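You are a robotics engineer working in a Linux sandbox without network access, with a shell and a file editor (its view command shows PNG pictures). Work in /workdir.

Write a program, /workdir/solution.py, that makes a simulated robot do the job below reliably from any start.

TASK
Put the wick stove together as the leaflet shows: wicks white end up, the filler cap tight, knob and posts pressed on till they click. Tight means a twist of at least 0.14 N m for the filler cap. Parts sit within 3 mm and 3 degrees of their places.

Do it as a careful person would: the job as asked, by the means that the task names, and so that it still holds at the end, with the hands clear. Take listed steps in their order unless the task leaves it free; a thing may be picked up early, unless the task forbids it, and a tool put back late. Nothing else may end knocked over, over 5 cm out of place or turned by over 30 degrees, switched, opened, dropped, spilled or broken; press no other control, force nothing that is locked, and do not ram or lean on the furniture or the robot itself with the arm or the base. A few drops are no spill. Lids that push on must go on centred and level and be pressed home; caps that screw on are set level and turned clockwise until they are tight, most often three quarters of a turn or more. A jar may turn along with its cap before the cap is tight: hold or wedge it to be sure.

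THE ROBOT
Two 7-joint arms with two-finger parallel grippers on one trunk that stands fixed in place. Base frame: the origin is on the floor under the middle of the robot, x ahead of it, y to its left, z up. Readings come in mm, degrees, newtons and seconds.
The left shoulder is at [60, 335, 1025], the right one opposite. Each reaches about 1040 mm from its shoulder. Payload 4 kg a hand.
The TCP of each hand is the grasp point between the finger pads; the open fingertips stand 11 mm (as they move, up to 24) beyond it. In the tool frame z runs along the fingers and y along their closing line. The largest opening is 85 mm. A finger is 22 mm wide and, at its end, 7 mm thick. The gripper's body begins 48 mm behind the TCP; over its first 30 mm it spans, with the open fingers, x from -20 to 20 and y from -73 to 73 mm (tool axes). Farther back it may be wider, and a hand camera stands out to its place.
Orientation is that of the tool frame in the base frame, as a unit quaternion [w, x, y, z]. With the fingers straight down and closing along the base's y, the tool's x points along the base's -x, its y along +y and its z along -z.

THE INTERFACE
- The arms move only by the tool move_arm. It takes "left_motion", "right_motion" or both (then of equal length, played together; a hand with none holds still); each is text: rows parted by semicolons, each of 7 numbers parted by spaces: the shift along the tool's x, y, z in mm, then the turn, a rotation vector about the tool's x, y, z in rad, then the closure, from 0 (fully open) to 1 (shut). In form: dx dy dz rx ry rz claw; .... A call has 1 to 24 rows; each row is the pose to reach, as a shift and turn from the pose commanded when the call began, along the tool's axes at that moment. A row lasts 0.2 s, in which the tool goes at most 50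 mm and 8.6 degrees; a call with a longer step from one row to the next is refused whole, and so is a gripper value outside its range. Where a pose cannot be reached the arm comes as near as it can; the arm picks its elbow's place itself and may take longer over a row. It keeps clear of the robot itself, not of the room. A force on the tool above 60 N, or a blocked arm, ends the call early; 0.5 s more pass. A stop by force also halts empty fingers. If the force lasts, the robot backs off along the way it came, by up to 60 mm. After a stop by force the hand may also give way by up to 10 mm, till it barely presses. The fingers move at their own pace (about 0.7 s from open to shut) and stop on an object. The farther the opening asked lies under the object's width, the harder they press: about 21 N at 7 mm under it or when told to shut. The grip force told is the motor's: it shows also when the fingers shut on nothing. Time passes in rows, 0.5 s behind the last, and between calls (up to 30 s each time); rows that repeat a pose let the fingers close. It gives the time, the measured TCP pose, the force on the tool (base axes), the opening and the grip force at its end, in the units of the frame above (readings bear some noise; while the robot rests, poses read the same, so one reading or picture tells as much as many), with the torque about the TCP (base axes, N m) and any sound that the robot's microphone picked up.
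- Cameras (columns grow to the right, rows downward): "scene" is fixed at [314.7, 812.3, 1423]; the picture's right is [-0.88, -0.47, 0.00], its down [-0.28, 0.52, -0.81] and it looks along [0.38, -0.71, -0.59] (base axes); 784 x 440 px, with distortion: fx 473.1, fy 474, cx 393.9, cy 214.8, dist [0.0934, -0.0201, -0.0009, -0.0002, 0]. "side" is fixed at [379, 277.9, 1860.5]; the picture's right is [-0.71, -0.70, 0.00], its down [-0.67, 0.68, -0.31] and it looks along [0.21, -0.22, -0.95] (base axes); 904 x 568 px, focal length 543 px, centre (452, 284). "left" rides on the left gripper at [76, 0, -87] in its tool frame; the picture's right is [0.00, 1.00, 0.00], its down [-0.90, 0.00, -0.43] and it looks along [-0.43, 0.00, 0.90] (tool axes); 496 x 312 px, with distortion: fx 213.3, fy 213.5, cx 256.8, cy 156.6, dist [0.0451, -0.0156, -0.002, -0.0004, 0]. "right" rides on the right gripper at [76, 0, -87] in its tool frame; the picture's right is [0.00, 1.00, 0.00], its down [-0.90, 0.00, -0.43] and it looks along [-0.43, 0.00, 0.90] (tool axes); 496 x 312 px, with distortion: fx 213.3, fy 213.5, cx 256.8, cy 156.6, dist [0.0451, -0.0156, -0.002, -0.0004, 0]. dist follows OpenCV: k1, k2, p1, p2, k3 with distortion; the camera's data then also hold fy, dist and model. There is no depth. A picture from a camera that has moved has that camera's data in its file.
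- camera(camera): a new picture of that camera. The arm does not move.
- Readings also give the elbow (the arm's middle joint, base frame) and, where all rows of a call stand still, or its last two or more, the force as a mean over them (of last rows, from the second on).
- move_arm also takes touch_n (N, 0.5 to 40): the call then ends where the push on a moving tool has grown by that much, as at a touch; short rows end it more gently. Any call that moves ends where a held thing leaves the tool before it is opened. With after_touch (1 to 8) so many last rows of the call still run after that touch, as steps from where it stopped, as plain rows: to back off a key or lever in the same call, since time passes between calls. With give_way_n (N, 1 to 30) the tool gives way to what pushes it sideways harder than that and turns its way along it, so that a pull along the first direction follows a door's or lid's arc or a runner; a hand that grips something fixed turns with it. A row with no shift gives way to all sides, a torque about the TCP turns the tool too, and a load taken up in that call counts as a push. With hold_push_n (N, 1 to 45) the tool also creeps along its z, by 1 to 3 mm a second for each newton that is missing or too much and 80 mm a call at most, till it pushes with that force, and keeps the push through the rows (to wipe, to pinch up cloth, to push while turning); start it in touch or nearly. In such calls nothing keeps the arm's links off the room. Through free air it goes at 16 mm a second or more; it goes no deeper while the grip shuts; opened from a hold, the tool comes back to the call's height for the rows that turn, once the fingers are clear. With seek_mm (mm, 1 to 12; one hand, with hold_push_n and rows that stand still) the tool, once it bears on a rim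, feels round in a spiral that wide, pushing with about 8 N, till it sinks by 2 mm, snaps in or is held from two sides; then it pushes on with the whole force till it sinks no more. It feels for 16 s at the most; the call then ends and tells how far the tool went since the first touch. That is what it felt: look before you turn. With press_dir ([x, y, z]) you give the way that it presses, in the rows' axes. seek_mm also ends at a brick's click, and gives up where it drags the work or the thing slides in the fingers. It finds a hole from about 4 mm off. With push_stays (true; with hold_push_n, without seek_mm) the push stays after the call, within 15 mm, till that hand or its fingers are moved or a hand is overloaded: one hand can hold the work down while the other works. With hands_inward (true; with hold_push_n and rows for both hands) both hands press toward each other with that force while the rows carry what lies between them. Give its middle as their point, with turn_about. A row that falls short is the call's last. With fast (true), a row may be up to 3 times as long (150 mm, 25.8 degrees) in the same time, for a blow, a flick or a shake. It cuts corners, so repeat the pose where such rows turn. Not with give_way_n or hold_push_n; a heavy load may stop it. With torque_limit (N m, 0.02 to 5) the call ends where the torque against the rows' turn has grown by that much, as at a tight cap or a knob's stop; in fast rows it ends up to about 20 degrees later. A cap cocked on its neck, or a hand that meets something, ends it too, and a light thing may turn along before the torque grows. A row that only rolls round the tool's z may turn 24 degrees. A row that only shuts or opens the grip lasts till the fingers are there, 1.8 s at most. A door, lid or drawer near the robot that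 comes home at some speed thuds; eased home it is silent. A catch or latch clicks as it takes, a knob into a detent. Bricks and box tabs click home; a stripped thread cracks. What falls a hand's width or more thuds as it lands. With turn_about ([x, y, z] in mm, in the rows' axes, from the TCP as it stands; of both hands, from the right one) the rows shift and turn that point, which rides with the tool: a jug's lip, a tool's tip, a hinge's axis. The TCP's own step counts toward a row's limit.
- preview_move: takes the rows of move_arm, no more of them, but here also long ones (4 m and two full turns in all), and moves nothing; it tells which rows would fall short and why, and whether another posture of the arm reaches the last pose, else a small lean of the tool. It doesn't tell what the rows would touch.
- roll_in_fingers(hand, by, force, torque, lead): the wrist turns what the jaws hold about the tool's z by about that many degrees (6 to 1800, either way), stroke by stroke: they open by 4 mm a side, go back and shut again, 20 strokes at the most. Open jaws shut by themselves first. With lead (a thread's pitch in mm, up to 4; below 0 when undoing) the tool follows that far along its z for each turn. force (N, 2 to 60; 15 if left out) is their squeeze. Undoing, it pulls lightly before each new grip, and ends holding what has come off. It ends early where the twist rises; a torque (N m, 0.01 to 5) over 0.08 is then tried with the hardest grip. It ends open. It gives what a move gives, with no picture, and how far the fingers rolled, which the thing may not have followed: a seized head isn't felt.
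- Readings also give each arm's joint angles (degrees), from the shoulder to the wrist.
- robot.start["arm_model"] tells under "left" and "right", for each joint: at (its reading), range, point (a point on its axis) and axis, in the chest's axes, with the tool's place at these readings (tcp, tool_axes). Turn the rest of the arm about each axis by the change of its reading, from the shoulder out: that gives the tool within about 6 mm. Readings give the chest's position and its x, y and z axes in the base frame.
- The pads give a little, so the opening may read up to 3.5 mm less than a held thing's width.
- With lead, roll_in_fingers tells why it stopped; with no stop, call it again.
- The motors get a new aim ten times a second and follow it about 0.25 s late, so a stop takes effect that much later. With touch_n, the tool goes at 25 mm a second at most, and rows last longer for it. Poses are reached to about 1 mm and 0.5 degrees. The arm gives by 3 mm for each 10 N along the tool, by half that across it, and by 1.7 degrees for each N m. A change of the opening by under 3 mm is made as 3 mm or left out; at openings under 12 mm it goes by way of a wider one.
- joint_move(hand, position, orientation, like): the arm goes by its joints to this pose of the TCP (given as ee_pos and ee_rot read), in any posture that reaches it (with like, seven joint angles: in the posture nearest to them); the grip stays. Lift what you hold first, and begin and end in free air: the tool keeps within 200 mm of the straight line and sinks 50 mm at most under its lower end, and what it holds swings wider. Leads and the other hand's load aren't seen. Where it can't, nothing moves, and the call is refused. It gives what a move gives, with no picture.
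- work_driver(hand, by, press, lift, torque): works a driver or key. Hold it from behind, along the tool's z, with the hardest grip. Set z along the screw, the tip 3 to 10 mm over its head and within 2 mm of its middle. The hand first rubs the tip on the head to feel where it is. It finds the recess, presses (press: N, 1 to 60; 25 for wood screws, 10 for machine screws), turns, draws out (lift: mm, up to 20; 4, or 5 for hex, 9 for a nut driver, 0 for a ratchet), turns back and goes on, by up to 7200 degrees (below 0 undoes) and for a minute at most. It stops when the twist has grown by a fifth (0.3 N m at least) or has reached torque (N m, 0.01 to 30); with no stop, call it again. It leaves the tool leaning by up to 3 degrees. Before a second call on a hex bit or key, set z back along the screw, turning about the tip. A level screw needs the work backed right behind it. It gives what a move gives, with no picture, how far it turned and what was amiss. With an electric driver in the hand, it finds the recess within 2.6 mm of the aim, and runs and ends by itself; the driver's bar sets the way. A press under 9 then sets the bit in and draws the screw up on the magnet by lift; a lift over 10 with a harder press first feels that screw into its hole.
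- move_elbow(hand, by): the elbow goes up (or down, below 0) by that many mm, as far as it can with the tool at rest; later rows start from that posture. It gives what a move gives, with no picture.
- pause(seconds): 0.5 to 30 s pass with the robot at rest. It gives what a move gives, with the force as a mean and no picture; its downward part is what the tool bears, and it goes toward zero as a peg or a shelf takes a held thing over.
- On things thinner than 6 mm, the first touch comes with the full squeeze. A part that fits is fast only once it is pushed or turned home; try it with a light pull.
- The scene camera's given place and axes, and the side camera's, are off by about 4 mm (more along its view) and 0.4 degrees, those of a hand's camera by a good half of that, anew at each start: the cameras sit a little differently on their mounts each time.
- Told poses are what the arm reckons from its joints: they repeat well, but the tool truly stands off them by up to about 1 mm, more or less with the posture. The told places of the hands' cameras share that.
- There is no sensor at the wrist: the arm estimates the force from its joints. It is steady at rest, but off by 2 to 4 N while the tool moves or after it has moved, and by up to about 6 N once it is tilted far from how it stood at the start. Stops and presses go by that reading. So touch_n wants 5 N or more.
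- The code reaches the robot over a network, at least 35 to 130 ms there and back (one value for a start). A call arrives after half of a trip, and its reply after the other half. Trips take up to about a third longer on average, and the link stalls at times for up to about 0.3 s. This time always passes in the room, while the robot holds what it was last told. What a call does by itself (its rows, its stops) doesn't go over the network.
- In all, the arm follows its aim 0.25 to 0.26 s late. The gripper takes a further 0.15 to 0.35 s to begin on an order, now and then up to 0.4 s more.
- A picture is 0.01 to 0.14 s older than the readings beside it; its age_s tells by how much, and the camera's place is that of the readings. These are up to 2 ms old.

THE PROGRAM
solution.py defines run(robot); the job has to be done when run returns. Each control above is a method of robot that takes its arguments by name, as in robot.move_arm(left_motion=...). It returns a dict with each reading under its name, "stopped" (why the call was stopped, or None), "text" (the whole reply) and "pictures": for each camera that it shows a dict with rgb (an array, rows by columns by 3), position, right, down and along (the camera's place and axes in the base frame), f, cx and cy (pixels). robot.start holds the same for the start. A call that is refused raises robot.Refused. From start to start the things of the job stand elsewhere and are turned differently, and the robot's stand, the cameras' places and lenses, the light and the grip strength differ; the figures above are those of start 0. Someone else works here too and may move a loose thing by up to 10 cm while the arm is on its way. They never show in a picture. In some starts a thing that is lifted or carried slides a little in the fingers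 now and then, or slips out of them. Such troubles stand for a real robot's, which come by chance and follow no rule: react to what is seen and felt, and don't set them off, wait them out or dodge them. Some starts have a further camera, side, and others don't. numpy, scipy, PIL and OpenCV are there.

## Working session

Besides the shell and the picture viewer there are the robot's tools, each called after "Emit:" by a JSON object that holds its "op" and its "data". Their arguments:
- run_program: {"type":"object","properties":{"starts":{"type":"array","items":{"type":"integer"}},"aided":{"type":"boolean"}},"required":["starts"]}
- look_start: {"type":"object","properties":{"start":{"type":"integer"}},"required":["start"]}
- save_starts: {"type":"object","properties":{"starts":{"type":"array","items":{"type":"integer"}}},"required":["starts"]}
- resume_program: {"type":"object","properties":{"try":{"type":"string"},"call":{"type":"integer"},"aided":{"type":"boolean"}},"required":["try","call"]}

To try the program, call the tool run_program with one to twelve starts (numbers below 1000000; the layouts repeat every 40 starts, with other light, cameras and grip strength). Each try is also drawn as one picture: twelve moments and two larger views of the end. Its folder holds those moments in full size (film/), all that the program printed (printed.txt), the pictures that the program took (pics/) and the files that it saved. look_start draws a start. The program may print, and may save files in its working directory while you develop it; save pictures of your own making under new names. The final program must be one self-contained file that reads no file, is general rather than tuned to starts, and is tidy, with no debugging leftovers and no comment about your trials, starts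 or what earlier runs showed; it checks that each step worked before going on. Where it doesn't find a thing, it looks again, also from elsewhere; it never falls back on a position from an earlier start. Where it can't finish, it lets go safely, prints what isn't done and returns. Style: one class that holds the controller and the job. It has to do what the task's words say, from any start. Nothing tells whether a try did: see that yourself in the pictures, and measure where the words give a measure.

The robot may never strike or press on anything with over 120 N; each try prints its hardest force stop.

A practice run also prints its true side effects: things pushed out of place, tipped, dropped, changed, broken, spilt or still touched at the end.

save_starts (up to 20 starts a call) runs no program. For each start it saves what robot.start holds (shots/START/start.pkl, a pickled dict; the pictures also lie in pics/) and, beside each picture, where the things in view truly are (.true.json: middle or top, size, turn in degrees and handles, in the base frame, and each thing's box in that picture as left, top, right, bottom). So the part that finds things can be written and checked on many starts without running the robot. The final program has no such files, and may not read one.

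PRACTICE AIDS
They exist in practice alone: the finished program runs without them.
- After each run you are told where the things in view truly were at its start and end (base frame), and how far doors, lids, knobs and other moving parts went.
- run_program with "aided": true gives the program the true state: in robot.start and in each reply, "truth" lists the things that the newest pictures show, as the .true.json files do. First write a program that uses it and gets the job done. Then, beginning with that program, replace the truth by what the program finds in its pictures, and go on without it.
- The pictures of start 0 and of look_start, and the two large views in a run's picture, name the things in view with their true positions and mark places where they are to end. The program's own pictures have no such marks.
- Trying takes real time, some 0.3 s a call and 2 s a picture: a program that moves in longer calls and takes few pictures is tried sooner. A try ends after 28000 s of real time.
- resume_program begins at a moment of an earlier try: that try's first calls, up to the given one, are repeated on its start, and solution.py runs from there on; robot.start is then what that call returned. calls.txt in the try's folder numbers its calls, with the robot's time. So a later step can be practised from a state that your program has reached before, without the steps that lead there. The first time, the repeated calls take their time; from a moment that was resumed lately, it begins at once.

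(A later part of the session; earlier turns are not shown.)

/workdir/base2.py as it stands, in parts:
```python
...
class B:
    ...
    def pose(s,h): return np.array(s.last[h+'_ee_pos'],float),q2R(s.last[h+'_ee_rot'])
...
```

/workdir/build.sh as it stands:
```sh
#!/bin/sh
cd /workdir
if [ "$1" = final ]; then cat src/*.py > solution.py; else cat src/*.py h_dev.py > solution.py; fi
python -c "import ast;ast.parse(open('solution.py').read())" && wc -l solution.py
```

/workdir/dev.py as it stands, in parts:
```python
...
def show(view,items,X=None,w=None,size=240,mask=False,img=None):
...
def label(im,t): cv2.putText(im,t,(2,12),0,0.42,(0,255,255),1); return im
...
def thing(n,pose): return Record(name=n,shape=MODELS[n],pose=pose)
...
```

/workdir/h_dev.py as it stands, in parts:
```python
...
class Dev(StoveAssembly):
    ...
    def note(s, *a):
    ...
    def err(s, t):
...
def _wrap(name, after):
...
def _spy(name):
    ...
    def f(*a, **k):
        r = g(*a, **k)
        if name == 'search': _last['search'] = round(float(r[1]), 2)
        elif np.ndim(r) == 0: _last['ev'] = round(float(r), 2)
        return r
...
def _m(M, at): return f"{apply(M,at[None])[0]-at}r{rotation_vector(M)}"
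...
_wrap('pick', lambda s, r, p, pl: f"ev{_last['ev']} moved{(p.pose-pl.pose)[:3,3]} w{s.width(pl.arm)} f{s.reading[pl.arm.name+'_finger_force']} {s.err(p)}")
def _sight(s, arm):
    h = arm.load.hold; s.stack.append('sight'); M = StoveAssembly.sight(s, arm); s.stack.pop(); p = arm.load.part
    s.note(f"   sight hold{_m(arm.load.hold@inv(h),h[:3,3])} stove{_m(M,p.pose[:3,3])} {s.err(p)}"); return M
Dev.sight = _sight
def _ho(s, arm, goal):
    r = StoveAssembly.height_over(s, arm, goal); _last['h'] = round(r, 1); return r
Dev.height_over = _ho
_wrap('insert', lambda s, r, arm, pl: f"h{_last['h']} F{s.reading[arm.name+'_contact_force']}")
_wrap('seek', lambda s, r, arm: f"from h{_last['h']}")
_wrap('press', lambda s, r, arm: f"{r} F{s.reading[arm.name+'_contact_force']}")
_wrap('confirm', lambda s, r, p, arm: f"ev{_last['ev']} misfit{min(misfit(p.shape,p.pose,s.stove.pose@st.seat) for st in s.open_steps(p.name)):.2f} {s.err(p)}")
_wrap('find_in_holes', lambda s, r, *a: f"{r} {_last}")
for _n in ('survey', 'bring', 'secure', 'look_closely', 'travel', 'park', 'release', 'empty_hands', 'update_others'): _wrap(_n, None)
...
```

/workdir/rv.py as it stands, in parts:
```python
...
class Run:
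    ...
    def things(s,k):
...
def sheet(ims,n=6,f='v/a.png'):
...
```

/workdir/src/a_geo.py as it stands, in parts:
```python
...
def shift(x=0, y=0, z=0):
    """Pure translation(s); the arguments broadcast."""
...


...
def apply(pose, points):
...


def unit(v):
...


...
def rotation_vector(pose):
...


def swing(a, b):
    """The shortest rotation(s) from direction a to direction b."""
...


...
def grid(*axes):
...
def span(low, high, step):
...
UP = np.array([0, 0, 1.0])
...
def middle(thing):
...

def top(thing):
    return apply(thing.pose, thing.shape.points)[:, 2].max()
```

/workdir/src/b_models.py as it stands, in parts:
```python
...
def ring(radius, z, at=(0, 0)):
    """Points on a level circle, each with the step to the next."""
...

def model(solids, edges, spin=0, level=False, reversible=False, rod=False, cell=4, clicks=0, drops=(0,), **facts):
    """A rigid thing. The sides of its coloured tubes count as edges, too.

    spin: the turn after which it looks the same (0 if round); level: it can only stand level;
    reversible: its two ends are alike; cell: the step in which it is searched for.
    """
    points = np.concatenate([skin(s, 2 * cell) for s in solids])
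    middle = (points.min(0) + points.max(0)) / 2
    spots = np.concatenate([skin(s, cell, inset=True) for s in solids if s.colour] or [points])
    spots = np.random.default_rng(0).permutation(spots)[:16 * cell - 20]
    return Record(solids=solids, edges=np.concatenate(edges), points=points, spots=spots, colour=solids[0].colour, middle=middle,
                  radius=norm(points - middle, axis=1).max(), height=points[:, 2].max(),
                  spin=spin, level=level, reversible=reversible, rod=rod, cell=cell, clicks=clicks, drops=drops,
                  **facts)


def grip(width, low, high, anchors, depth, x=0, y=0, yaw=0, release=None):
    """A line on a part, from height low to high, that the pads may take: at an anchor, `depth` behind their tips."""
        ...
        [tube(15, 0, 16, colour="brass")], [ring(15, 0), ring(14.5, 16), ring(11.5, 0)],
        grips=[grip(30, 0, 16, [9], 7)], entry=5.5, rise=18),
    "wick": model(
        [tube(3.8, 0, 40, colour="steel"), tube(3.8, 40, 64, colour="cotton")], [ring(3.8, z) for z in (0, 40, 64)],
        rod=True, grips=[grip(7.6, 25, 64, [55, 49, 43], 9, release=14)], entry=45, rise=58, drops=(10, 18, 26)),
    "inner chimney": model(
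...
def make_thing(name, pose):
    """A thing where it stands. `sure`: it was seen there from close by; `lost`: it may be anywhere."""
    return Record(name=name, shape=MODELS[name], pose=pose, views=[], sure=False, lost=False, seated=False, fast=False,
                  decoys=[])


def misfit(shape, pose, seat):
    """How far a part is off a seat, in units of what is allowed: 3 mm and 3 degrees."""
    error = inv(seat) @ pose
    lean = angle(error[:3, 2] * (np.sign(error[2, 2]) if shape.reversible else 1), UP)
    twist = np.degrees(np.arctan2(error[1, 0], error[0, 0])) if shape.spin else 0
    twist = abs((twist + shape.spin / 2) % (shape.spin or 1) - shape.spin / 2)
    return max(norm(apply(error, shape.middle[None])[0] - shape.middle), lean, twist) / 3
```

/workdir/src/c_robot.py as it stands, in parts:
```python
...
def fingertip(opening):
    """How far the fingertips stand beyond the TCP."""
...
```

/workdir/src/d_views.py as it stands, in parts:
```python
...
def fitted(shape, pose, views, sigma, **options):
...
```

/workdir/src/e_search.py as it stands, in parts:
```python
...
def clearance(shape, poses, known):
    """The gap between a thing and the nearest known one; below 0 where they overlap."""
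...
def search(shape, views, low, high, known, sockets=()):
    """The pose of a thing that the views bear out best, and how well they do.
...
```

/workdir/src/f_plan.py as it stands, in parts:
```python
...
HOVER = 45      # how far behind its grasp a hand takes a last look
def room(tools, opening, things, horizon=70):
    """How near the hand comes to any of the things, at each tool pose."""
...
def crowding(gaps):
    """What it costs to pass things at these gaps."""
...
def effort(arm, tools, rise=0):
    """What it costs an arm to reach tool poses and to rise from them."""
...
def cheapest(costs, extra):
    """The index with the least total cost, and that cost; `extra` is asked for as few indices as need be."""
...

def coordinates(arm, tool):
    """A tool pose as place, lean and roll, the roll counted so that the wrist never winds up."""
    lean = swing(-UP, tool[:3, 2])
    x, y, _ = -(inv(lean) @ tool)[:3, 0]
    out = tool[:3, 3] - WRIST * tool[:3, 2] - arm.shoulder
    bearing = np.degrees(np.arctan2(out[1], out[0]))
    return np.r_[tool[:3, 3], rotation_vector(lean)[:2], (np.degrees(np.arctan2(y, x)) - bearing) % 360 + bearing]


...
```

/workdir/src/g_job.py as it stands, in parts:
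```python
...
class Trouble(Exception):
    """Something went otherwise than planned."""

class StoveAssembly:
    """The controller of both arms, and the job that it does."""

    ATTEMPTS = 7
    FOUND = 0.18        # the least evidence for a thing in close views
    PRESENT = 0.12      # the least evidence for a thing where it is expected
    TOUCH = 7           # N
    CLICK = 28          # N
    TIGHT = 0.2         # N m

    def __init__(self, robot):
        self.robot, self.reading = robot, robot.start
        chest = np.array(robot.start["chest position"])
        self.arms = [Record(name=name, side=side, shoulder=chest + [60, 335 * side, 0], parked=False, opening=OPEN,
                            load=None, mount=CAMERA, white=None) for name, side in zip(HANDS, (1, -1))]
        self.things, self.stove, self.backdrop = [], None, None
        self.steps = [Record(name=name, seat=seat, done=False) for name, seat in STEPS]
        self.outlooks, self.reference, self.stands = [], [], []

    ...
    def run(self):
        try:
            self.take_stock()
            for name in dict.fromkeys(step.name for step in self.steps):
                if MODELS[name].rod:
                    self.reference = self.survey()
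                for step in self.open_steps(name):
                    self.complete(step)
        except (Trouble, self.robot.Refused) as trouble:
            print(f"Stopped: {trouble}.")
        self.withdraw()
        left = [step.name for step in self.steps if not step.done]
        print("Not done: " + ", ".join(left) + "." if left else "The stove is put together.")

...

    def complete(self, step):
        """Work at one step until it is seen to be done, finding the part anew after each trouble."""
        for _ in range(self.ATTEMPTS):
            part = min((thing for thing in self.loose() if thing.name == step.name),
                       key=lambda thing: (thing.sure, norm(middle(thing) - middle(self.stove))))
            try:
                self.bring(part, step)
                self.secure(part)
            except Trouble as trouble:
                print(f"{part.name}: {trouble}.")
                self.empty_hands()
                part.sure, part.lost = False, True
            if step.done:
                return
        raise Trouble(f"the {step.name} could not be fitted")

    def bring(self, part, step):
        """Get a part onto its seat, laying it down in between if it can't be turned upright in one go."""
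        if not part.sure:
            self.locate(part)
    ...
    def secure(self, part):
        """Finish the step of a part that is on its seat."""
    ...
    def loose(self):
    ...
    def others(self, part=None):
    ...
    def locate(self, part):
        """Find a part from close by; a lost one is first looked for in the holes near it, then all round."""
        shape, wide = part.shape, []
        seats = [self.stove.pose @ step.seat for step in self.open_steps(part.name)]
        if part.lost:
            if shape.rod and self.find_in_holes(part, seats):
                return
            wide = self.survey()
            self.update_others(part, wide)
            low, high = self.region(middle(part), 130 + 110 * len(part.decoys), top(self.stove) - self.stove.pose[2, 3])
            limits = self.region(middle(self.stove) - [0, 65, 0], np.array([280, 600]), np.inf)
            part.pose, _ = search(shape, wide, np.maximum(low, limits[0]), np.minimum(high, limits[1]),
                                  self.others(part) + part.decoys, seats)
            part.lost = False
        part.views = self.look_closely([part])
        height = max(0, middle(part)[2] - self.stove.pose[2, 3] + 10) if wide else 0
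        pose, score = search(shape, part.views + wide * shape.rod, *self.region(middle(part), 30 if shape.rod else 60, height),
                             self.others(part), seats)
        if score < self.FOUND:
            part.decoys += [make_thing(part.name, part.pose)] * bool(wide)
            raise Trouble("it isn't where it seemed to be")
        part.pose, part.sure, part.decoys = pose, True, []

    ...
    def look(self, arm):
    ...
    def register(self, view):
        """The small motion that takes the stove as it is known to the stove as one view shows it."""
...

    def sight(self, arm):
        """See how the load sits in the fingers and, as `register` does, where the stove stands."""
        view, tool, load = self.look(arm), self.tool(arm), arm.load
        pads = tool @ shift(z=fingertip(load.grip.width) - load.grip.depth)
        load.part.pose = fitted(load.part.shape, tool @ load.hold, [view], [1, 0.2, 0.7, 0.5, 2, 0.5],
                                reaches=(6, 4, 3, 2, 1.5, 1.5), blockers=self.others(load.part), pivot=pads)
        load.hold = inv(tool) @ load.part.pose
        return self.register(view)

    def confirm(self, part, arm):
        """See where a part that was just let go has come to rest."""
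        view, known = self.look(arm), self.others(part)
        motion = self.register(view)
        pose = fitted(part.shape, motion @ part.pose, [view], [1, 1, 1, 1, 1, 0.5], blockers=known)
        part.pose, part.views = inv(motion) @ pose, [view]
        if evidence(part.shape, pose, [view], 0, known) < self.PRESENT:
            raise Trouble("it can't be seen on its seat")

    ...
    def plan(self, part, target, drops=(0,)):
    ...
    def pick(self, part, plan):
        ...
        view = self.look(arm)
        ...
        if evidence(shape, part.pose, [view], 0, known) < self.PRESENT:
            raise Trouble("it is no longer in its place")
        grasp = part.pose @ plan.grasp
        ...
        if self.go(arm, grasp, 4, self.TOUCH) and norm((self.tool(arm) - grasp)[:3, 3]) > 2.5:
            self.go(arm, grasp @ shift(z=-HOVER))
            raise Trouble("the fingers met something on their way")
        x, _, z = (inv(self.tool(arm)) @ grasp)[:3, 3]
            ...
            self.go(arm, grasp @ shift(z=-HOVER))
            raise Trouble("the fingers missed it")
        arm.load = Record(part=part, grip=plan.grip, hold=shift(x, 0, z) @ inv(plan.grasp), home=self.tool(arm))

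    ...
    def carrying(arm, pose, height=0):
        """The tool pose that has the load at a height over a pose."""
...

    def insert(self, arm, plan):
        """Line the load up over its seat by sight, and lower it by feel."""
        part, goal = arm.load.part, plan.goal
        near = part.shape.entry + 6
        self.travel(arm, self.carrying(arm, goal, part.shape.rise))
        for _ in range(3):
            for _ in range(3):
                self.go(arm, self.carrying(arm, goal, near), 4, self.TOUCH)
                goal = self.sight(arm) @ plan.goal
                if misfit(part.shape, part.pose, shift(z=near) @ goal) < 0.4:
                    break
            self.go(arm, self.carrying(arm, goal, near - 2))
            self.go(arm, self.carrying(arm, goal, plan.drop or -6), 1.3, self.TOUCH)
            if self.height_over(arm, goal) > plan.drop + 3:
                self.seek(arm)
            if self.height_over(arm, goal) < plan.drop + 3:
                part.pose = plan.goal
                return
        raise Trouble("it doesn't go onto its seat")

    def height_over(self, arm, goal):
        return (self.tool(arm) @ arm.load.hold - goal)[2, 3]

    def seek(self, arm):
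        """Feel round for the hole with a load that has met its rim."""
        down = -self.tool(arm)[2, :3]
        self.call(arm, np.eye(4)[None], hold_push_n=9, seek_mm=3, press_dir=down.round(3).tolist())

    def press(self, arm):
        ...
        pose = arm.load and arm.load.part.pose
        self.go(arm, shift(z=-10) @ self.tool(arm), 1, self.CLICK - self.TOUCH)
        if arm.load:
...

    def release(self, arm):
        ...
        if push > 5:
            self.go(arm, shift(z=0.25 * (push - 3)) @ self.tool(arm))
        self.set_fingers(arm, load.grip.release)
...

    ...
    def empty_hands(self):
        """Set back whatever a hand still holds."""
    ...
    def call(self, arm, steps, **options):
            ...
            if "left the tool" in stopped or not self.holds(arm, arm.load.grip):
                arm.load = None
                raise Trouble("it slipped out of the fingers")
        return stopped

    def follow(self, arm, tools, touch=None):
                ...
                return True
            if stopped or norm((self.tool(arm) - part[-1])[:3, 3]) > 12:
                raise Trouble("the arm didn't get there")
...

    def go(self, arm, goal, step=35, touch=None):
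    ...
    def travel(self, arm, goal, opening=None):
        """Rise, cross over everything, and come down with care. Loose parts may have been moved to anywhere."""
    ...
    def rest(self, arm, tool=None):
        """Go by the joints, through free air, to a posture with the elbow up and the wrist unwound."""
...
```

View /workdir/v/a.png

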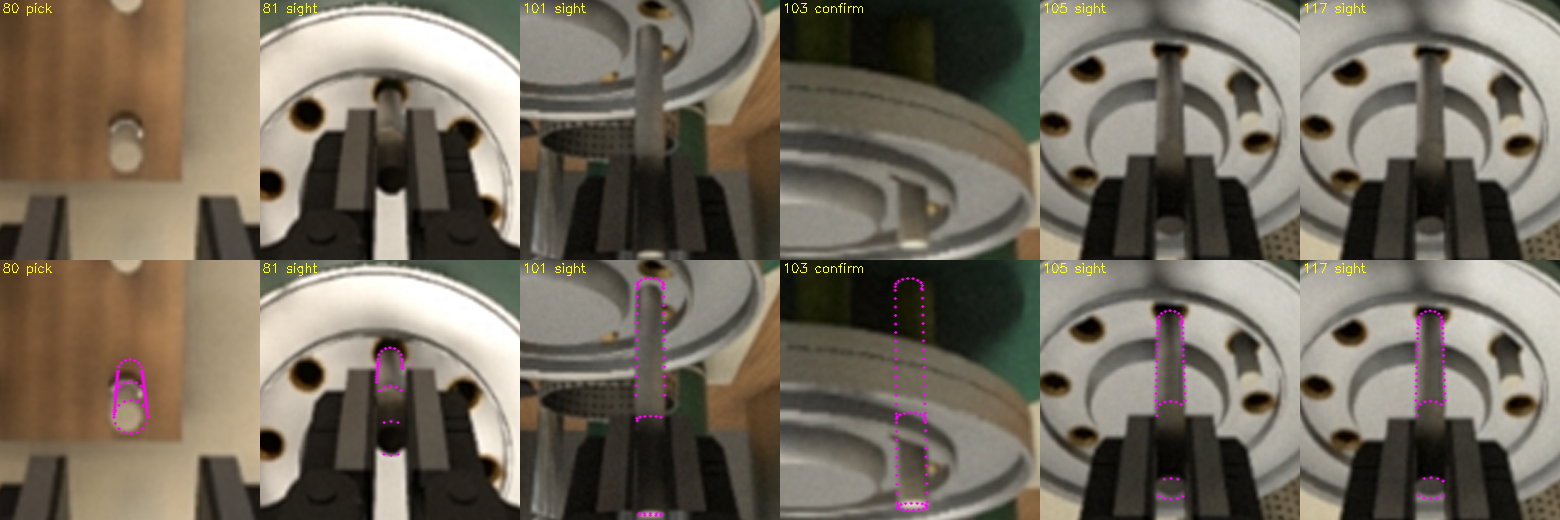

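```bash
cd /workdir; cat > ed.py <<'E'
"""helpers to edit the sources"""
import re
def sub(f,a,b,n=1):
    p='/workdir/'+(f if '.' in f else [x for x in __import__('glob').glob('src/*.py',root_dir='/workdir') if x.startswith('src/'+f)][0]); s=open(p).read()
    assert s.count(a)>=1,('missing',a[:60]); assert n==0 or s.count(a)==n,('count',s.count(a),a[:60])
    open(p,'w').write(s.replace(a,b))
def redef(f,name,new):
    """replace a function or method (with what follows up to the next def at the same or lower indent)"""
    p='/workdir/'+[x for x in __import__('glob').glob('src/*.py',root_dir='/workdir') if x.startswith('src/'+f)][0]; s=open(p).read()
    m=re.search(r'^( *)(@[\w()=]+\n *)?def '+name+r'\(',s,re.M); ind=len(m.group(1)); lines=s[m.start():].split('\n'); k=2 if m.group(2) else 1
    while k<len(lines) and (not lines[k].strip() or len(lines[k])-len(lines[k].lstrip())>ind): k+=1
    while not lines[k-1].strip(): k-=1
    old='\n'.join(lines[:k]); rest=s[m.start()+len(old):]
    if not new: rest=rest.lstrip('\n')
    open(p,'w').write(s[:m.start()]+new.strip('\n')+rest)
E
python - <<'E'
from ed import *
sub('f','def coordinates(','''def plan_showing(arm, pose, obstacles):
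    """The nearest place beside a pose at which the hand's camera sees its rod's foot against a plain ground."""
    load = arm.load
    offsets = grid(span(-40, 40, 5), span(-40, 40, 5), [0])
    tool = pose @ inv(load.hold)
    rims = [apply(thing.pose, points) for thing in obstacles for points in [thing.shape.edges[:, :3]] + [
        apply(solid.pose, ring(solid.outer, solid.high)[:, :3]) for solid in thing.shape.solids if solid.round]]
    ray = unit((pose - tool @ arm.mount)[:3, 3])
    gaps = norm(np.cross(np.concatenate(rims) - pose[:3, 3] - offsets[:, None], ray), axis=-1).min(1)
    costs = np.maximum(13 - gaps, 0) / 2 + norm(offsets, axis=1) / 30 + effort(arm, shift(*offsets.T) @ tool).clip(0, 9)

    def extra(batch):
        ways = shift(*(offsets[batch, None] * span(0.2, 1, 0.2)[:, None]).transpose(2, 0, 1))
        gaps = np.minimum(room(ways @ tool, load.grip.width, obstacles), clearance(load.part.shape, ways @ pose, obstacles))
        return crowding(gaps.min(1) - 3).clip(0, 20)

    return shift(*offsets[cheapest(costs, extra)[0]]) @ pose


def coordinates(''')
sub('b','entry=45, rise=58','entry=45, rise=70')
sub('b','clicks=0, drops=(0,), **facts','clicks=0, sinks=0, drops=(0,), **facts')
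sub('b','clicks=clicks, drops=drops,\n                  **facts','clicks=clicks, sinks=sinks,\n                  drops=drops, **facts')
sub('b','entry=5.5, rise=18','entry=5.5, rise=18, sinks=6')
sub('b','    return max(norm(apply(error, shape.middle[None])[0] - shape.middle), lean, twist) / 3','''    offset = apply(error, shape.middle[None])[0] - shape.middle
    return max(norm(offset - offset[2].clip(-shape.sinks, 0) * UP), lean, twist) / 3''')
sub('b','decoys=[])','decoys=[], setbacks=0)')
redef('g','complete','''
    def complete(self, step):
        """Work at one step until it is seen to be done, finding the part anew after each trouble."""
        for _ in range(self.ATTEMPTS):
            if step.done:
                return
            part = min((thing for thing in self.loose() if thing.name == step.name),
                       key=lambda thing: (thing.setbacks > 1, thing.sure, norm(middle(thing) - middle(self.stove))))
            try:
                self.bring(part, step)
                self.secure(part)
            except Trouble as trouble:
                print(f"{part.name}: {trouble}.")
                self.empty_hands()
                part.sure, part.lost = False, part.lost or isinstance(trouble, Missing)
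                part.setbacks += 1
        if not step.done:
            raise Trouble(f"the {step.name} could not be fitted")
''')
sub('g','class StoveAssembly:','''class Missing(Trouble):
    """A part is not where it was thought to be."""


class StoveAssembly:''')
for m in ("it isn't where it seemed to be","it can't be seen on its seat","it is no longer in its place","the fingers missed it","it slipped out of the fingers"):
    sub('g',f'Trouble("{m}")',f'Missing("{m}")')
sub('g','''            self.go(arm, grasp @ shift(z=-HOVER))
            raise Trouble("the fingers met''','''            self.go(arm, grasp @ shift(z=-HOVER))
            raise Missing("the fingers met''')
sub('g','''                arm.load = None
                raise Missing''','''                arm.load.part.lost, arm.load = True, None
                raise Missing''')
sub('g',"height = max(0, middle(part)[2] - self.stove.pose[2, 3] + 10) if wide else 0","height = max(0, bottom(part) - self.stove.pose[2, 3]) + 15 * bool(wide)")
sub('a','def top(thing):','''def bottom(thing):
    return apply(thing.pose, thing.shape.points)[:, 2].min()


def top(thing):''')
redef('g','sight','''
    def sight(self, arm):
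        """See how the load sits in the fingers, which let it slide and swivel. Returns the line of sight to its foot."""
        view, tool, load = self.look(arm), self.tool(arm), arm.load
        pads = tool @ shift(z=fingertip(load.grip.width) - load.grip.depth)
        pivot = shift(*pads[:3, 3]) @ swing(tool[:3, 2], -UP) @ shift(*-tool[:3, 3]) @ tool
        load.part.pose = fitted(load.part.shape, tool @ load.hold, [view], [0.6, 0.2, 0.9, 0.4, 2, 0.4],
                                reaches=(6, 4, 3, 2, 1.5, 1.5), blockers=self.others(load.part), pivot=pivot)
        load.hold = inv(tool) @ load.part.pose
        return unit(load.part.pose[:3, 3] - view.eye)
''')
redef('g','insert','''
    def insert(self, arm, plan):
        """Line the load up over its seat by sight and lower it by feel, trying a little aside if it meets the rim."""
        part, shape = arm.load.part, arm.load.part.shape
        over = shift(z=shape.rise) @ plan.goal
        showing = plan_showing(arm, over, self.others(part)) if shape.rod else over
        self.travel(arm, self.carrying(arm, showing))
        for _ in range(2):
            ray = self.sight(arm)
            self.go(arm, self.carrying(arm, over), 10)
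            self.go(arm, self.carrying(arm, plan.goal, shape.entry + 7), 4, self.TOUCH)
            goal = self.register(self.look(arm)) @ plan.goal
            across = self.tool(arm)[:3, 1]
            for x, y in self.TAPS:
                aim = shift(*x * np.cross(across, UP) + y * across) @ goal
                self.go(arm, self.carrying(arm, aim, shape.entry + 4), 5, self.TOUCH)
                self.go(arm, self.carrying(arm, aim, plan.drop or -8), 1.3, self.TOUCH)
                height = (part.pose - goal)[2, 3]
                if height < plan.drop + max(3, shape.entry / 2 - 12):
                    part.pose = plan.goal
                    return
                if shape.rod and 2.5 < abs(height - shape.entry) < 12:
                    arm.load.hold = inv(self.tool(arm)) @ shift(*ray * (shape.entry - height) / ray[2]) @ part.pose
                self.go(arm, shift(z=4) @ self.tool(arm))
            self.go(arm, self.carrying(arm, over), 10)
            self.go(arm, self.carrying(arm, showing), 10)
        raise Trouble("it doesn't go onto its seat")
''')
redef('g','height_over',''); redef('g','seek','')
sub('g','    TIGHT = 0.2         # N m\n','    TIGHT = 0.2         # N m\n    TAPS = [(0, 0), (2, 0), (-2, 0), (0, 1.7), (0, -1.7), (4, 0), (-4, 0)]      # along and across the pads\n')
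sub('g','shift(z=-10) @ self.tool(arm), 1, self.CLICK - self.TOUCH)','shift(z=-21) @ self.tool(arm), 1, self.CLICK)')
sub('g','CLICK = 28','CLICK = 26')
sub('g','shift(z=0.25 * (push - 3))','shift(z=0.5 * (push - 3))')
sub('g','if stopped or norm((self.tool(arm) - part[-1])[:3, 3]) > 12:','if stopped or norm((self.tool(arm) - part[-1])[:3, 3]) > 12 + (touch or 0) / 2:')
s=open('h_dev.py').read()
a=s.index('def _sight'); b=s.index("_wrap('press'")
s=s[:a]+'''def _sight(s, arm):
    h = arm.load.hold; s.stack.append('sight'); M = StoveAssembly.sight(s, arm); s.stack.pop(); p = arm.load.part
    s.note(f"   sight hold{_m(arm.load.hold@inv(h),h[:3,3])} {s.err(p)}"); return M
Dev.sight = _sight
_wrap('register', lambda s, M, v: s.stack[-1] == 'insert' and f"{_m(M,s.cur.pose[:3,3])} {s.err(s.cur)}")
def _go(s, arm, goal, step=35, touch=None):
    r = StoveAssembly.go(s, arm, goal, step, touch)
    if step == 1.3 and s.stack[-1] == 'insert': s.note(f"   tap {r} z{s.cur.pose[2,3]-s.stove.pose[2,3]:.1f} F{s.reading[arm.name+'_contact_force']}")
    return r
Dev.go = _go
_wrap('insert', None)
'''+s[b:]
s=s.replace("_last['search'] = round","_last['s'] = round")
open('h_dev.py','w').write(s)
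E
./build.sh
```

```text
1553 solution.py
```

Emit:
{"op": "run_program", "data": {"starts": [1,10,16,19], "aided": true}}

```text
start 1: the program ran to its end; ended at 1264 s after 560 calls; force stops 0; side effects: none; picture: runs/018_start1/film.png
truly, at the start (base frame, mm): stove wick middle [434.0, 270.0, 774.0], turned -90.0 degrees; stove wick middle [434.0, 234.0, 774.0], turned -90.0 degrees; stove wick middle [434.0, 198.0, 774.0], turned -90.0 degrees; stove wick middle [434.0, 162.0, 774.0], turned -90.0 degrees; stove wick middle [474.0, 270.0, 774.0], turned -90.0 degrees; stove wick middle [474.0, 234.0, 774.0], turned -90.0 degrees; stove wick middle [474.0, 198.0, 774.0], turned -90.0 degrees; stove wick middle [474.0, 162.0, 774.0], turned -90.0 degrees; inner chimney middle [446.0, -44.0, 784.0], turned 94.0 degrees; outer chimney middle [621.0, -219.0, 787.0], turned 115.0 degrees; heat shield middle [649.0, -398.0, 794.0], turned 12.0 degrees; flame spreader middle [492.0, -446.0, 755.0], turned 140.0 degrees; pan support middle [668.0, 243.0, 752.0], turned 111.0 degrees; filler cap middle [404.0, 408.0, 750.0], turned -47.0 degrees; wick knob middle [456.0, 52.0, 750.0], turned -168.0 degrees; support post middle [554.0, -330.0, 824.0], turned -90.0 degrees
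truly, at the end (base frame, mm): stove wick middle [649.0, -34.0, 836.0], turned -149.0 degrees; stove wick middle [599.0, -55.0, 836.0], turned -75.0 degrees; stove wick middle [579.0, -5.0, 836.0], turned 170.0 degrees; stove wick middle [628.0, 15.0, 836.0], turned -139.0 degrees; stove wick middle [629.0, -55.0, 836.0], turned -77.0 degrees; stove wick middle [579.0, -35.0, 836.0], turned -108.0 degrees; stove wick middle [599.0, 15.0, 836.0], turned 147.0 degrees; stove wick middle [649.0, -6.0, 836.0], turned -162.0 degrees; inner chimney middle [614.0, -20.0, 891.0], turned 61.0 degrees; outer chimney middle [613.0, -20.0, 894.0], turned -153.0 degrees; heat shield middle [613.0, -19.0, 901.0], turned 112.0 degrees; flame spreader middle [613.0, -20.0, 940.0], turned 149.0 degrees; pan support middle [668.0, 243.0, 752.0], turned 111.0 degrees; filler cap middle [566.0, 63.0, 834.0], turned 154.0 degrees; wick knob middle [566.0, -103.0, 839.0], turned 120.0 degrees; support post middle [554.0, -330.0, 824.0], turned -90.0 degrees
wick: it slipped out of the fingers.
wick: it can't be seen on its seat.
wick: it can't be seen on its seat.
post: it is no longer in its place.
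post: it isn't where it seemed to be.
post: it is no longer in its place.
post: it isn't where it seemed to be.
post: it is no longer in its place.
post: it isn't where it seemed to be.
post: it isn't where it seemed to be.
Stopped: the post could not be fitted.
Not done: post, post, post, pan support.

start 10: the program ran to its end; ended at 1062 s after 481 calls; force stops 0; side effects: none; picture: runs/018_start10/film.png
truly, at the start (base frame, mm): stove wick middle [384.0, 270.0, 774.0], turned -90.0 degrees; stove wick middle [384.0, 234.0, 774.0], turned -90.0 degrees; stove wick middle [384.0, 198.0, 774.0], turned -90.0 degrees; stove wick middle [384.0, 162.0, 774.0], turned -90.0 degrees; stove wick middle [424.0, 270.0, 774.0], turned -90.0 degrees; stove wick middle [424.0, 234.0, 774.0], turned -90.0 degrees; stove wick middle [424.0, 198.0, 774.0], turned -90.0 degrees; stove wick middle [424.0, 162.0, 774.0], turned -90.0 degrees; inner chimney middle [450.0, -434.0, 784.0], turned 175.0 degrees; outer chimney middle [657.0, -214.0, 787.0], turned -1.0 degrees; heat shield middle [595.0, -422.0, 794.0], turned 98.0 degrees; flame spreader middle [431.0, -292.0, 755.0], turned -54.0 degrees; pan support middle [615.0, 261.0, 752.0], turned -16.0 degrees; filler cap middle [443.0, 391.0, 750.0], turned 43.0 degrees; wick knob middle [558.0, -224.0, 750.0], turned -92.0 degrees; support post middle [504.0, -330.0, 824.0], turned -90.0 degrees
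truly, at the end (base frame, mm): stove wick middle [529.0, -6.0, 836.0], turned -28.0 degrees; stove wick middle [529.0, -34.0, 836.0], turned -121.0 degrees; stove wick middle [599.0, -5.0, 836.0], turned -166.0 degrees; inner chimney middle [565.0, -20.0, 891.0], turned -108.0 degrees; outer chimney middle [564.0, -20.0, 894.0], turned -36.0 degrees; heat shield middle [564.0, -20.0, 901.0], turned 38.0 degrees; flame spreader middle [565.0, -19.0, 940.0], turned -70.0 degrees; pan support middle [615.0, 261.0, 752.0], turned -16.0 degrees; filler cap middle [516.0, 63.0, 834.0], turned -106.0 degrees; wick knob middle [516.0, -103.0, 839.0], turned -47.0 degrees; support post middle [504.0, -330.0, 824.0], turned -90.0 degrees; support post middle [504.0, -370.0, 824.0], turned -90.0 degrees; support post middle [504.0, -410.0, 824.0], turned -90.0 degrees
post: it is no longer in its place.
post: it isn't where it seemed to be.
post: it is no longer in its place.
post: it is no longer in its place.
post: it is no longer in its place.
post: it is no longer in its place.
post: it is no longer in its place.
Stopped: the post could not be fitted.
Not done: post, post, post, pan support.

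start 16: the program ran to its end; ended at 1346 s after 583 calls; force stops 0; side effects: none; picture: runs/018_start16/film.png
truly, at the start (base frame, mm): stove wick middle [484.0, 320.0, 774.0], turned -90.0 degrees; stove wick middle [484.0, 284.0, 774.0], turned -90.0 degrees; stove wick middle [484.0, 248.0, 774.0], turned -90.0 degrees; stove wick middle [484.0, 212.0, 774.0], turned -90.0 degrees; stove wick middle [524.0, 320.0, 774.0], turned -90.0 degrees; stove wick middle [524.0, 284.0, 774.0], turned -90.0 degrees; stove wick middle [524.0, 248.0, 774.0], turned -90.0 degrees; stove wick middle [524.0, 212.0, 774.0], turned -90.0 degrees; inner chimney middle [444.0, -49.0, 784.0], turned -66.0 degrees; outer chimney middle [606.0, -175.0, 787.0], turned 73.0 degrees; heat shield middle [719.0, -315.0, 794.0], turned -90.0 degrees; flame spreader middle [451.0, -274.0, 755.0], turned -147.0 degrees; pan support middle [708.0, 337.0, 752.0], turned 1.0 degrees; filler cap middle [511.0, 442.0, 750.0], turned -166.0 degrees; wick knob middle [441.0, -186.0, 750.0], turned -169.0 degrees; support post middle [604.0, -280.0, 824.0], turned -90.0 degrees
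truly, at the end (base frame, mm): stove wick middle [699.0, 16.0, 836.0], turned 156.0 degrees; stove wick middle [650.0, -5.0, 836.0], turned -169.0 degrees; stove wick middle [629.0, 45.0, 836.0], turned -103.0 degrees; stove wick middle [679.0, 65.0, 836.0], turned 166.0 degrees; stove wick middle [678.0, -5.0, 836.0], turned 178.0 degrees; stove wick middle [628.0, 16.0, 836.0], turned -165.0 degrees; stove wick middle [649.0, 65.0, 836.0], turned -45.0 degrees; stove wick middle [699.0, 45.0, 836.0], turned 180.0 degrees; inner chimney middle [664.0, 30.0, 891.0], turned -114.0 degrees; outer chimney middle [664.0, 29.0, 894.0], turned 98.0 degrees; heat shield middle [663.0, 30.0, 901.0], turned -75.0 degrees; flame spreader middle [664.0, 31.0, 940.0], turned -115.0 degrees; pan support middle [708.0, 337.0, 752.0], turned 1.0 degrees; filler cap middle [616.0, 113.0, 834.0], turned 135.0 degrees; wick knob middle [616.0, -53.0, 839.0], turned -139.0 degrees; support post middle [604.0, -280.0, 824.0], turned -90.0 degrees
wick: it can't be seen on its seat.
post: it is no longer in its place.
post: it isn't where it seemed to be.
post: the fingers missed it.
post: it isn't where it seemed to be.
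post: it is no longer in its place.
post: it isn't where it seemed to be.
post: it isn't where it seemed to be.
Stopped: the post could not be fitted.
Not done: post, post, post, pan support.

start 19: the program ran to its end; ended at 951 s after 583 calls; force stops 0; side effects: none; picture: runs/018_start19/film.png
truly, at the start (base frame, mm): stove wick middle [534.0, 220.0, 774.0], turned -90.0 degrees; stove wick middle [534.0, 184.0, 774.0], turned -90.0 degrees; stove wick middle [534.0, 148.0, 774.0], turned -90.0 degrees; stove wick middle [534.0, 112.0, 774.0], turned -90.0 degrees; stove wick middle [574.0, 220.0, 774.0], turned -90.0 degrees; stove wick middle [574.0, 184.0, 774.0], turned -90.0 degrees; stove wick middle [574.0, 148.0, 774.0], turned -90.0 degrees; stove wick middle [574.0, 112.0, 774.0], turned -90.0 degrees; inner chimney middle [843.0, -270.0, 784.0], turned 82.0 degrees; outer chimney middle [718.0, -282.0, 787.0], turned -86.0 degrees; heat shield middle [769.0, -415.0, 794.0], turned -90.0 degrees; flame spreader middle [510.0, -246.0, 755.0], turned -179.0 degrees; pan support middle [753.0, 200.0, 752.0], turned 28.0 degrees; filler cap middle [527.0, 295.0, 750.0], turned -63.0 degrees; wick knob middle [609.0, -236.0, 750.0], turned 92.0 degrees; support post middle [654.0, -380.0, 824.0], turned -90.0 degrees
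truly, at the end (base frame, mm): stove wick middle [534.0, 220.0, 774.0], turned -90.0 degrees; stove wick middle [534.0, 184.0, 774.0], turned -90.0 degrees; stove wick middle [534.0, 148.0, 774.0], turned -90.0 degrees; stove wick middle [534.0, 112.0, 774.0], turned -90.0 degrees; stove wick middle [574.0, 220.0, 774.0], turned -90.0 degrees; stove wick middle [574.0, 184.0, 774.0], turned -90.0 degrees; stove wick middle [574.0, 148.0, 774.0], turned -90.0 degrees; stove wick middle [574.0, 112.0, 774.0], turned -90.0 degrees; inner chimney middle [843.0, -270.0, 784.0], turned 82.0 degrees; outer chimney middle [718.0, -282.0, 787.0], turned -86.0 degrees; heat shield middle [769.0, -415.0, 794.0], turned -90.0 degrees; flame spreader middle [510.0, -246.0, 755.0], turned -179.0 degrees; pan support middle [753.0, 200.0, 752.0], turned 28.0 degrees; filler cap middle [527.0, 295.0, 750.0], turned -63.0 degrees; wick knob middle [606.0, -238.0, 750.0], turned 104.0 degrees; support post middle [654.0, -380.0, 824.0], turned -90.0 degrees
knob: it doesn't go onto its seat.
knob: it doesn't go onto its seat.
knob: it doesn't go onto its seat.
knob: it doesn't go onto its seat.
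knob: it doesn't go onto its seat.
knob: it doesn't go onto its seat.
knob: it doesn't go onto its seat.
Stopped: the knob could not be fitted.
Not done: knob, filler cap, wick, wick, wick, wick, wick, wick, wick, wick, inner chimney, flame spreader, outer chimney, heat shield, post, post, post, pan support.
```

```bash
cd /workdir; tail -qn1 runs/018*/log.txt; cut -c1-170 runs/018_start10/log.txt | grep -v "^[0-9/]*  plan wick\|stopped: the twist" | awk 'NR<20 || NR>52' | head -70; echo; cut -c1-250 runs/018_start19/log.txt | head -16
```

```text
560/144 END t1263.5 real813 cpu250
481/116 END t1061.8 real636 cpu133
583/145 END t1346.3 real841 cpu261
583/61 END t951.0 real603 cpu67
32/12 take_stock S[564.2 -19.7 742.5] yaw0.1 wick b[-160.3  235.8   11.6] post b[ -53.2 -403.6   17.3] heat s[  31.  -403.3   52.2] pan su[ 51.2 281.4   8.7] outer [  93.
39/14  locate knob [  -5.7 -204.8    8.5] T0 {'s': 0.49, 'ev': 0.0} err[ 0.5 -0.5  1. ] T0/0
39/14  plan knob right c1.0 w26/42 pitch0 at[ 0.   0.  29.2] drop0
46/15  pick ev0.38 moved[-0.   0.1  0.2] w26.0 f39.7 err[ 0.5 -0.5  1.2] T0/0
50/16    sight hold[-0.4  0.  -0.2]r[ 0.  -0.5 -0. ] err[ 0.9 -0.4  1.2] T0/0
53/17   register [ 0.4 -0.9  0.9]r[-0.1 -0.  -0. ] err[ 0.6 -0.5  0.4] T0/1
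55/17    tap True z89.9 F[-0.3, 0.3, 3.0]
56/17    ! ['heard: snap']
56/17  press True F[-1.5, 2.0, 2.7]
59/18  confirm ev0.37 misfit0.09 err[ 0.2  0.1 -0.3] T0/0
68/20  locate filler cap [-121.5  410.7    7.9] T0 {'s': 0.28, 'ev': 0.0} err[-0.4 -0.   0.4] T0/0
68/20  plan filler cap left c1.1 w30/46 pitch0 at[ 0.  -0.  28.9] drop0
75/21  pick ev0.34 moved[-0.  -0.  -0.3] w29.9 f39.3 err[-0.4 -0.1  0.1] T0/0
79/22    sight hold[ 0.1 -0.   0.3]r[ 0.  -0.3 -0. ] err[-0.3  0.2 -0.1] T1/0
82/23   register [-0.5  0.1 -0.8]r[-0.1 -0.   0.1] err[-1.1  0.2  0.4] T0/0
84/23    tap True z90.0 F[-1.1, 0.9, 2.0]
87/24  confirm ev0.24 misfit0.10 err[0.2 0.2 0.1] T0/0
154/26   confirm ev0.23 misfit0.25 err[ 0.6  0.3 -0.2] T0/0
154/26  tighten done
291/59    tap False z72.9 F[-0.1, -0.2, 1.9]
294/60  confirm ev0.18 misfit0.13 err[-0.1  0.5  0.3] T0/0
300/61  pick ev0.27 moved[ 1.6 -0.1 -0. ] w8.0 f39.6 err[ 1.3 -0.2 -0.5] T0/0
303/62    sight hold[-1.2 -0.1 -0.4]r[ 0.  -1.2  0. ] err[-0.2 -0.7  0.4] T1/1
306/63   register [ 0.3 -0.6  1.1]r[ 0.  -0.1 -0.1] err[ 0.2 -0.3 -0.5] T0/1
309/63    tap False z81.3 F[1.0, 0.0, 0.6]
312/64  confirm ev0.12 misfit0.14 err[0.2 0.4 0.5] T0/0
317/66  locate inner chimney [-114.3 -414.9   42.5] T0 {'s': 0.36, 'ev': 0.0} err[-0.1 -0.6  1. ] T0/0
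317/66  plan inner chimney right c0.8 w58/74 pitch15 at[-1.1 -1.1 76. ] drop0
324/67  pick ev0.21 moved[ 0.5 -0.5  0.3] w57.1 f39.3 err[ 0.2 -0.9  1.4] T0/0
328/68    sight hold[-0.3  0.3  0.8]r[-0.2  0.1  0.1] err[ 0.6 -0.5  0.4] T0/1
331/69   register [ 0.7 -0.4  1. ]r[-0.  -0.  -0.1] err[ 0.3 -0.2  0.8] T0/1
333/69    tap True z107.5 F[-0.2, 0.0, 2.1]
336/70  confirm ev0.34 misfit0.27 err[-0.6  0.8  0.1] T0/0
343/72  locate flame spreader [-132.3 -273.1   12.8] T0 {'s': 0.46, 'ev': 0.0} err[ 0.9 -0.8  0.3] T0/0
343/72  plan flame spreader right c0.9 w12/28 pitch0 at[ 0.   0.  34.7] drop0
350/73  pick ev0.34 moved[-0.1  0.2  1.1] w13.9 f40.0 err[ 0.8 -0.6  1.3] T0/0
353/74    sight hold[-0.4  0.   0.3]r[ 0.  -1.3  0. ] err[ 0.5 -0.7  1.6] T1/1
356/75   register [ 0.5 -0.6  1.1]r[ 0.1 -0.  -0.1] err[ 0.8 -0.8  2.1] T0/1
358/75    tap True z186.1 F[0.0, 0.0, 2.1]
361/76  confirm ev0.29 misfit0.13 err[0.2 0.2 1. ] T0/0
366/78  locate outer chimney [  93.9 -195.    45.2] T0 {'s': 0.34, 'ev': 0.04} err[ 0.9 -0.9  0.7] T0/0
366/78  plan outer chimney right c1.4 w2/18 pitch0 at[-12.5 -46.6 100. ] drop0
371/79  pick ev0.26 moved[ 0.1 -0.2  0.8] w2.4 f34.9 err[ 0.8 -1.   1.4] T0/0
374/80    sight hold[-0.7  0.5  0.9]r[-0.2 -0.3 -0.1] err[0.1 0.  0.9] T1/1
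378/81   register [ 0.7 -0.1  0.9]r[-0.1 -0.1 -0.2] err[0.8 0.9 0. ] T0/0
380/81    tap True z106.8 F[-1.0, 0.7, 1.3]
383/82  confirm ev0.3 misfit0.17 err[-0.2  0.3  0.1] T0/0
387/84  locate heat shield [  30.9 -403.5   52.5] T0 {'s': 0.4, 'ev': 0.0} err[ 0.1 -1.3  1. ] T0/0
387/84  plan heat shield right c0.9 w2/18 pitch0 at[ 16.4 -61.2 119.5] drop0
392/85  pick ev0.29 moved[ 0.2  0.  -0.1] w2.0 f34.5 err[ 0.1 -1.3  0.8] T0/0
395/86    sight hold[-1.2  2.1  1.5]r[-1.1 -0.4 -0.2] err[1.1 0.2 0.8] T1/1
399/87   register [ 0.6 -0.   1. ]r[-0.1  0.  -0.1] err[0.4 0.  0.3] T0/0
401/87    tap True z106.7 F[0.3, 0.8, 1.9]
404/88  confirm ev0.25 misfit0.46 err[-0.1 -1.   0.9] T1/0
420/94  plan post right c0.7 w12/28 pitch15 at[ -1.2   4.3 154.6] drop0
422/95 TROUBLE bring>pick it is no longer in its place {'s': 0.4, 'ev': 0.11}
427/97   find_in_holes False {'s': 0.4, 'ev': 0.16}
447/105 TROUBLE bring>locate it isn't where it seemed to be {'s': 0.08, 'ev': 0.0}
447/105  plan post right c0.7 w12/28 pitch15 at[ -1.2   4.3 154.6] drop0
450/106 TROUBLE bring>pick it is no longer in its place {'s': 0.08, 'ev': 0.05}
455/108   find_in_holes True {'s': 0.08, 'ev': 0.21}
455/108  locate post [ -53.2 -402.7   81.8] T1 {'s': 0.08, 'ev': 0.21} err[  7.  -92.5   0.2] T1/0
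455/108  plan post right c0.7 w12/28 pitch15 at[ -1.2   4.3 154.6] drop0
458/109 TROUBLE bring>pick it is no longer in its place {'s': 0.08, 'ev': 0.04}
458/109  plan post right c0.7 w12/28 pitch15 at[ -3.9  -2.2 154.6] drop0
462/110 TROUBLE bring>pick it is no longer in its place {'s': 0.08, 'ev': 0.01}
467/112   find_in_holes True {'s': 0.08, 'ev': 0.02}
467/112  locate post [ -52.8 -404.4   81.7] T0 {'s': 0.08, 'ev': 0.02} err[  7.4 -94.1   0.2] T0/0
467/112  plan post right c0.7 w12/28 pitch15 at[ -1.2   4.3 154.6] drop0
470/113 TROUBLE bring>pick it is no longer in its place {'s': 0.08, 'ev': 0.03}

33/12 take_stock S[718.4 -71.8 735.9] yaw4.9 wick b[-164.7  237.4   17.5] post b[ -65.  -352.    17.6] heat s[  51.3 -345.    52.7] pan su[ 34.7 271.3  15.8] outer [  -0.5 -212.3   44.8] inner [ 124.9 -200.5   46.2] flame [-210.3 -172.9   13.2] fille
40/14  locate knob [-109.5 -164.5   14. ] T11 {'s': 0.41, 'ev': 0.01} err[-0.1 -0.6 -0.3] T11/0
40/14  plan knob right c0.9 w26/42 pitch0 at[ 0.   0.  25.7] drop0
47/15  pick ev0.36 moved[ 0.3 -0.1 -0.1] w26.0 f37.1 err[ 0.1 -0.7 -0.3] T11/0
51/16    sight hold[-0.2  0.1  0.4]r[ 0.  -0.9 -0. ] err[-0.1  0.  -0.6] T1/11
54/17   register [ 0.1 -1.5  0.2]r[0. 0. 0.] err[-0.  -0.7 -0.7] T0/11
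56/17    tap True z103.5 F[-1.4, -0.4, 0.4]
59/17    tap True z103.0 F[-0.6, 0.5, 1.6]
62/17    tap True z103.4 F[-1.3, 0.1, 2.3]
65/17    tap True z103.1 F[-2.7, -0.1, 2.1]
68/17    tap True z103.4 F[-0.9, -0.5, 1.6]
71/17    tap True z102.6 F[-2.6, -0.3, 1.3]
74/17    tap True z103.4 F[-1.2, -0.7, 1.5]
78/18    sight hold[-0.4  0.  -0.2]r[ 0.  -0.9 -0. ] err[-0.4 -1.2 -1.3] T1/10
81/19   register [ 0.7 -1.5  0.3]r[-0.   0.   0.1] err[-0.2 -0.8 -1.5] T0/12
83/19    tap True z103.9 F[-1.3, 0.3, 1.6]
```

```bash
cd /workdir; python -c "
from rv import *
R=Run('018_start19'); Q=Run('018_start10')
def ov(R,k,j=13): return label(show(R.view(k),[(t.shape,t.pose) for t in R.things(j) if t.name in('stove','post block','post','wick block')]),str(k))
sheet([ov(R,k) for k in (3,4,5,7,8,11)]+[ov(Q,k) for k in (4,5,11)],3)
print(R.things(1)[0].pose[:3,3],R.things(7)[0].pose[:3,3],rotation_vector(R.things(7)[0].pose))
"
```

```text
[728.65 -72.02 731.47] [723.89 -72.39 731.56] [ 0.  -0.   8.4]
```

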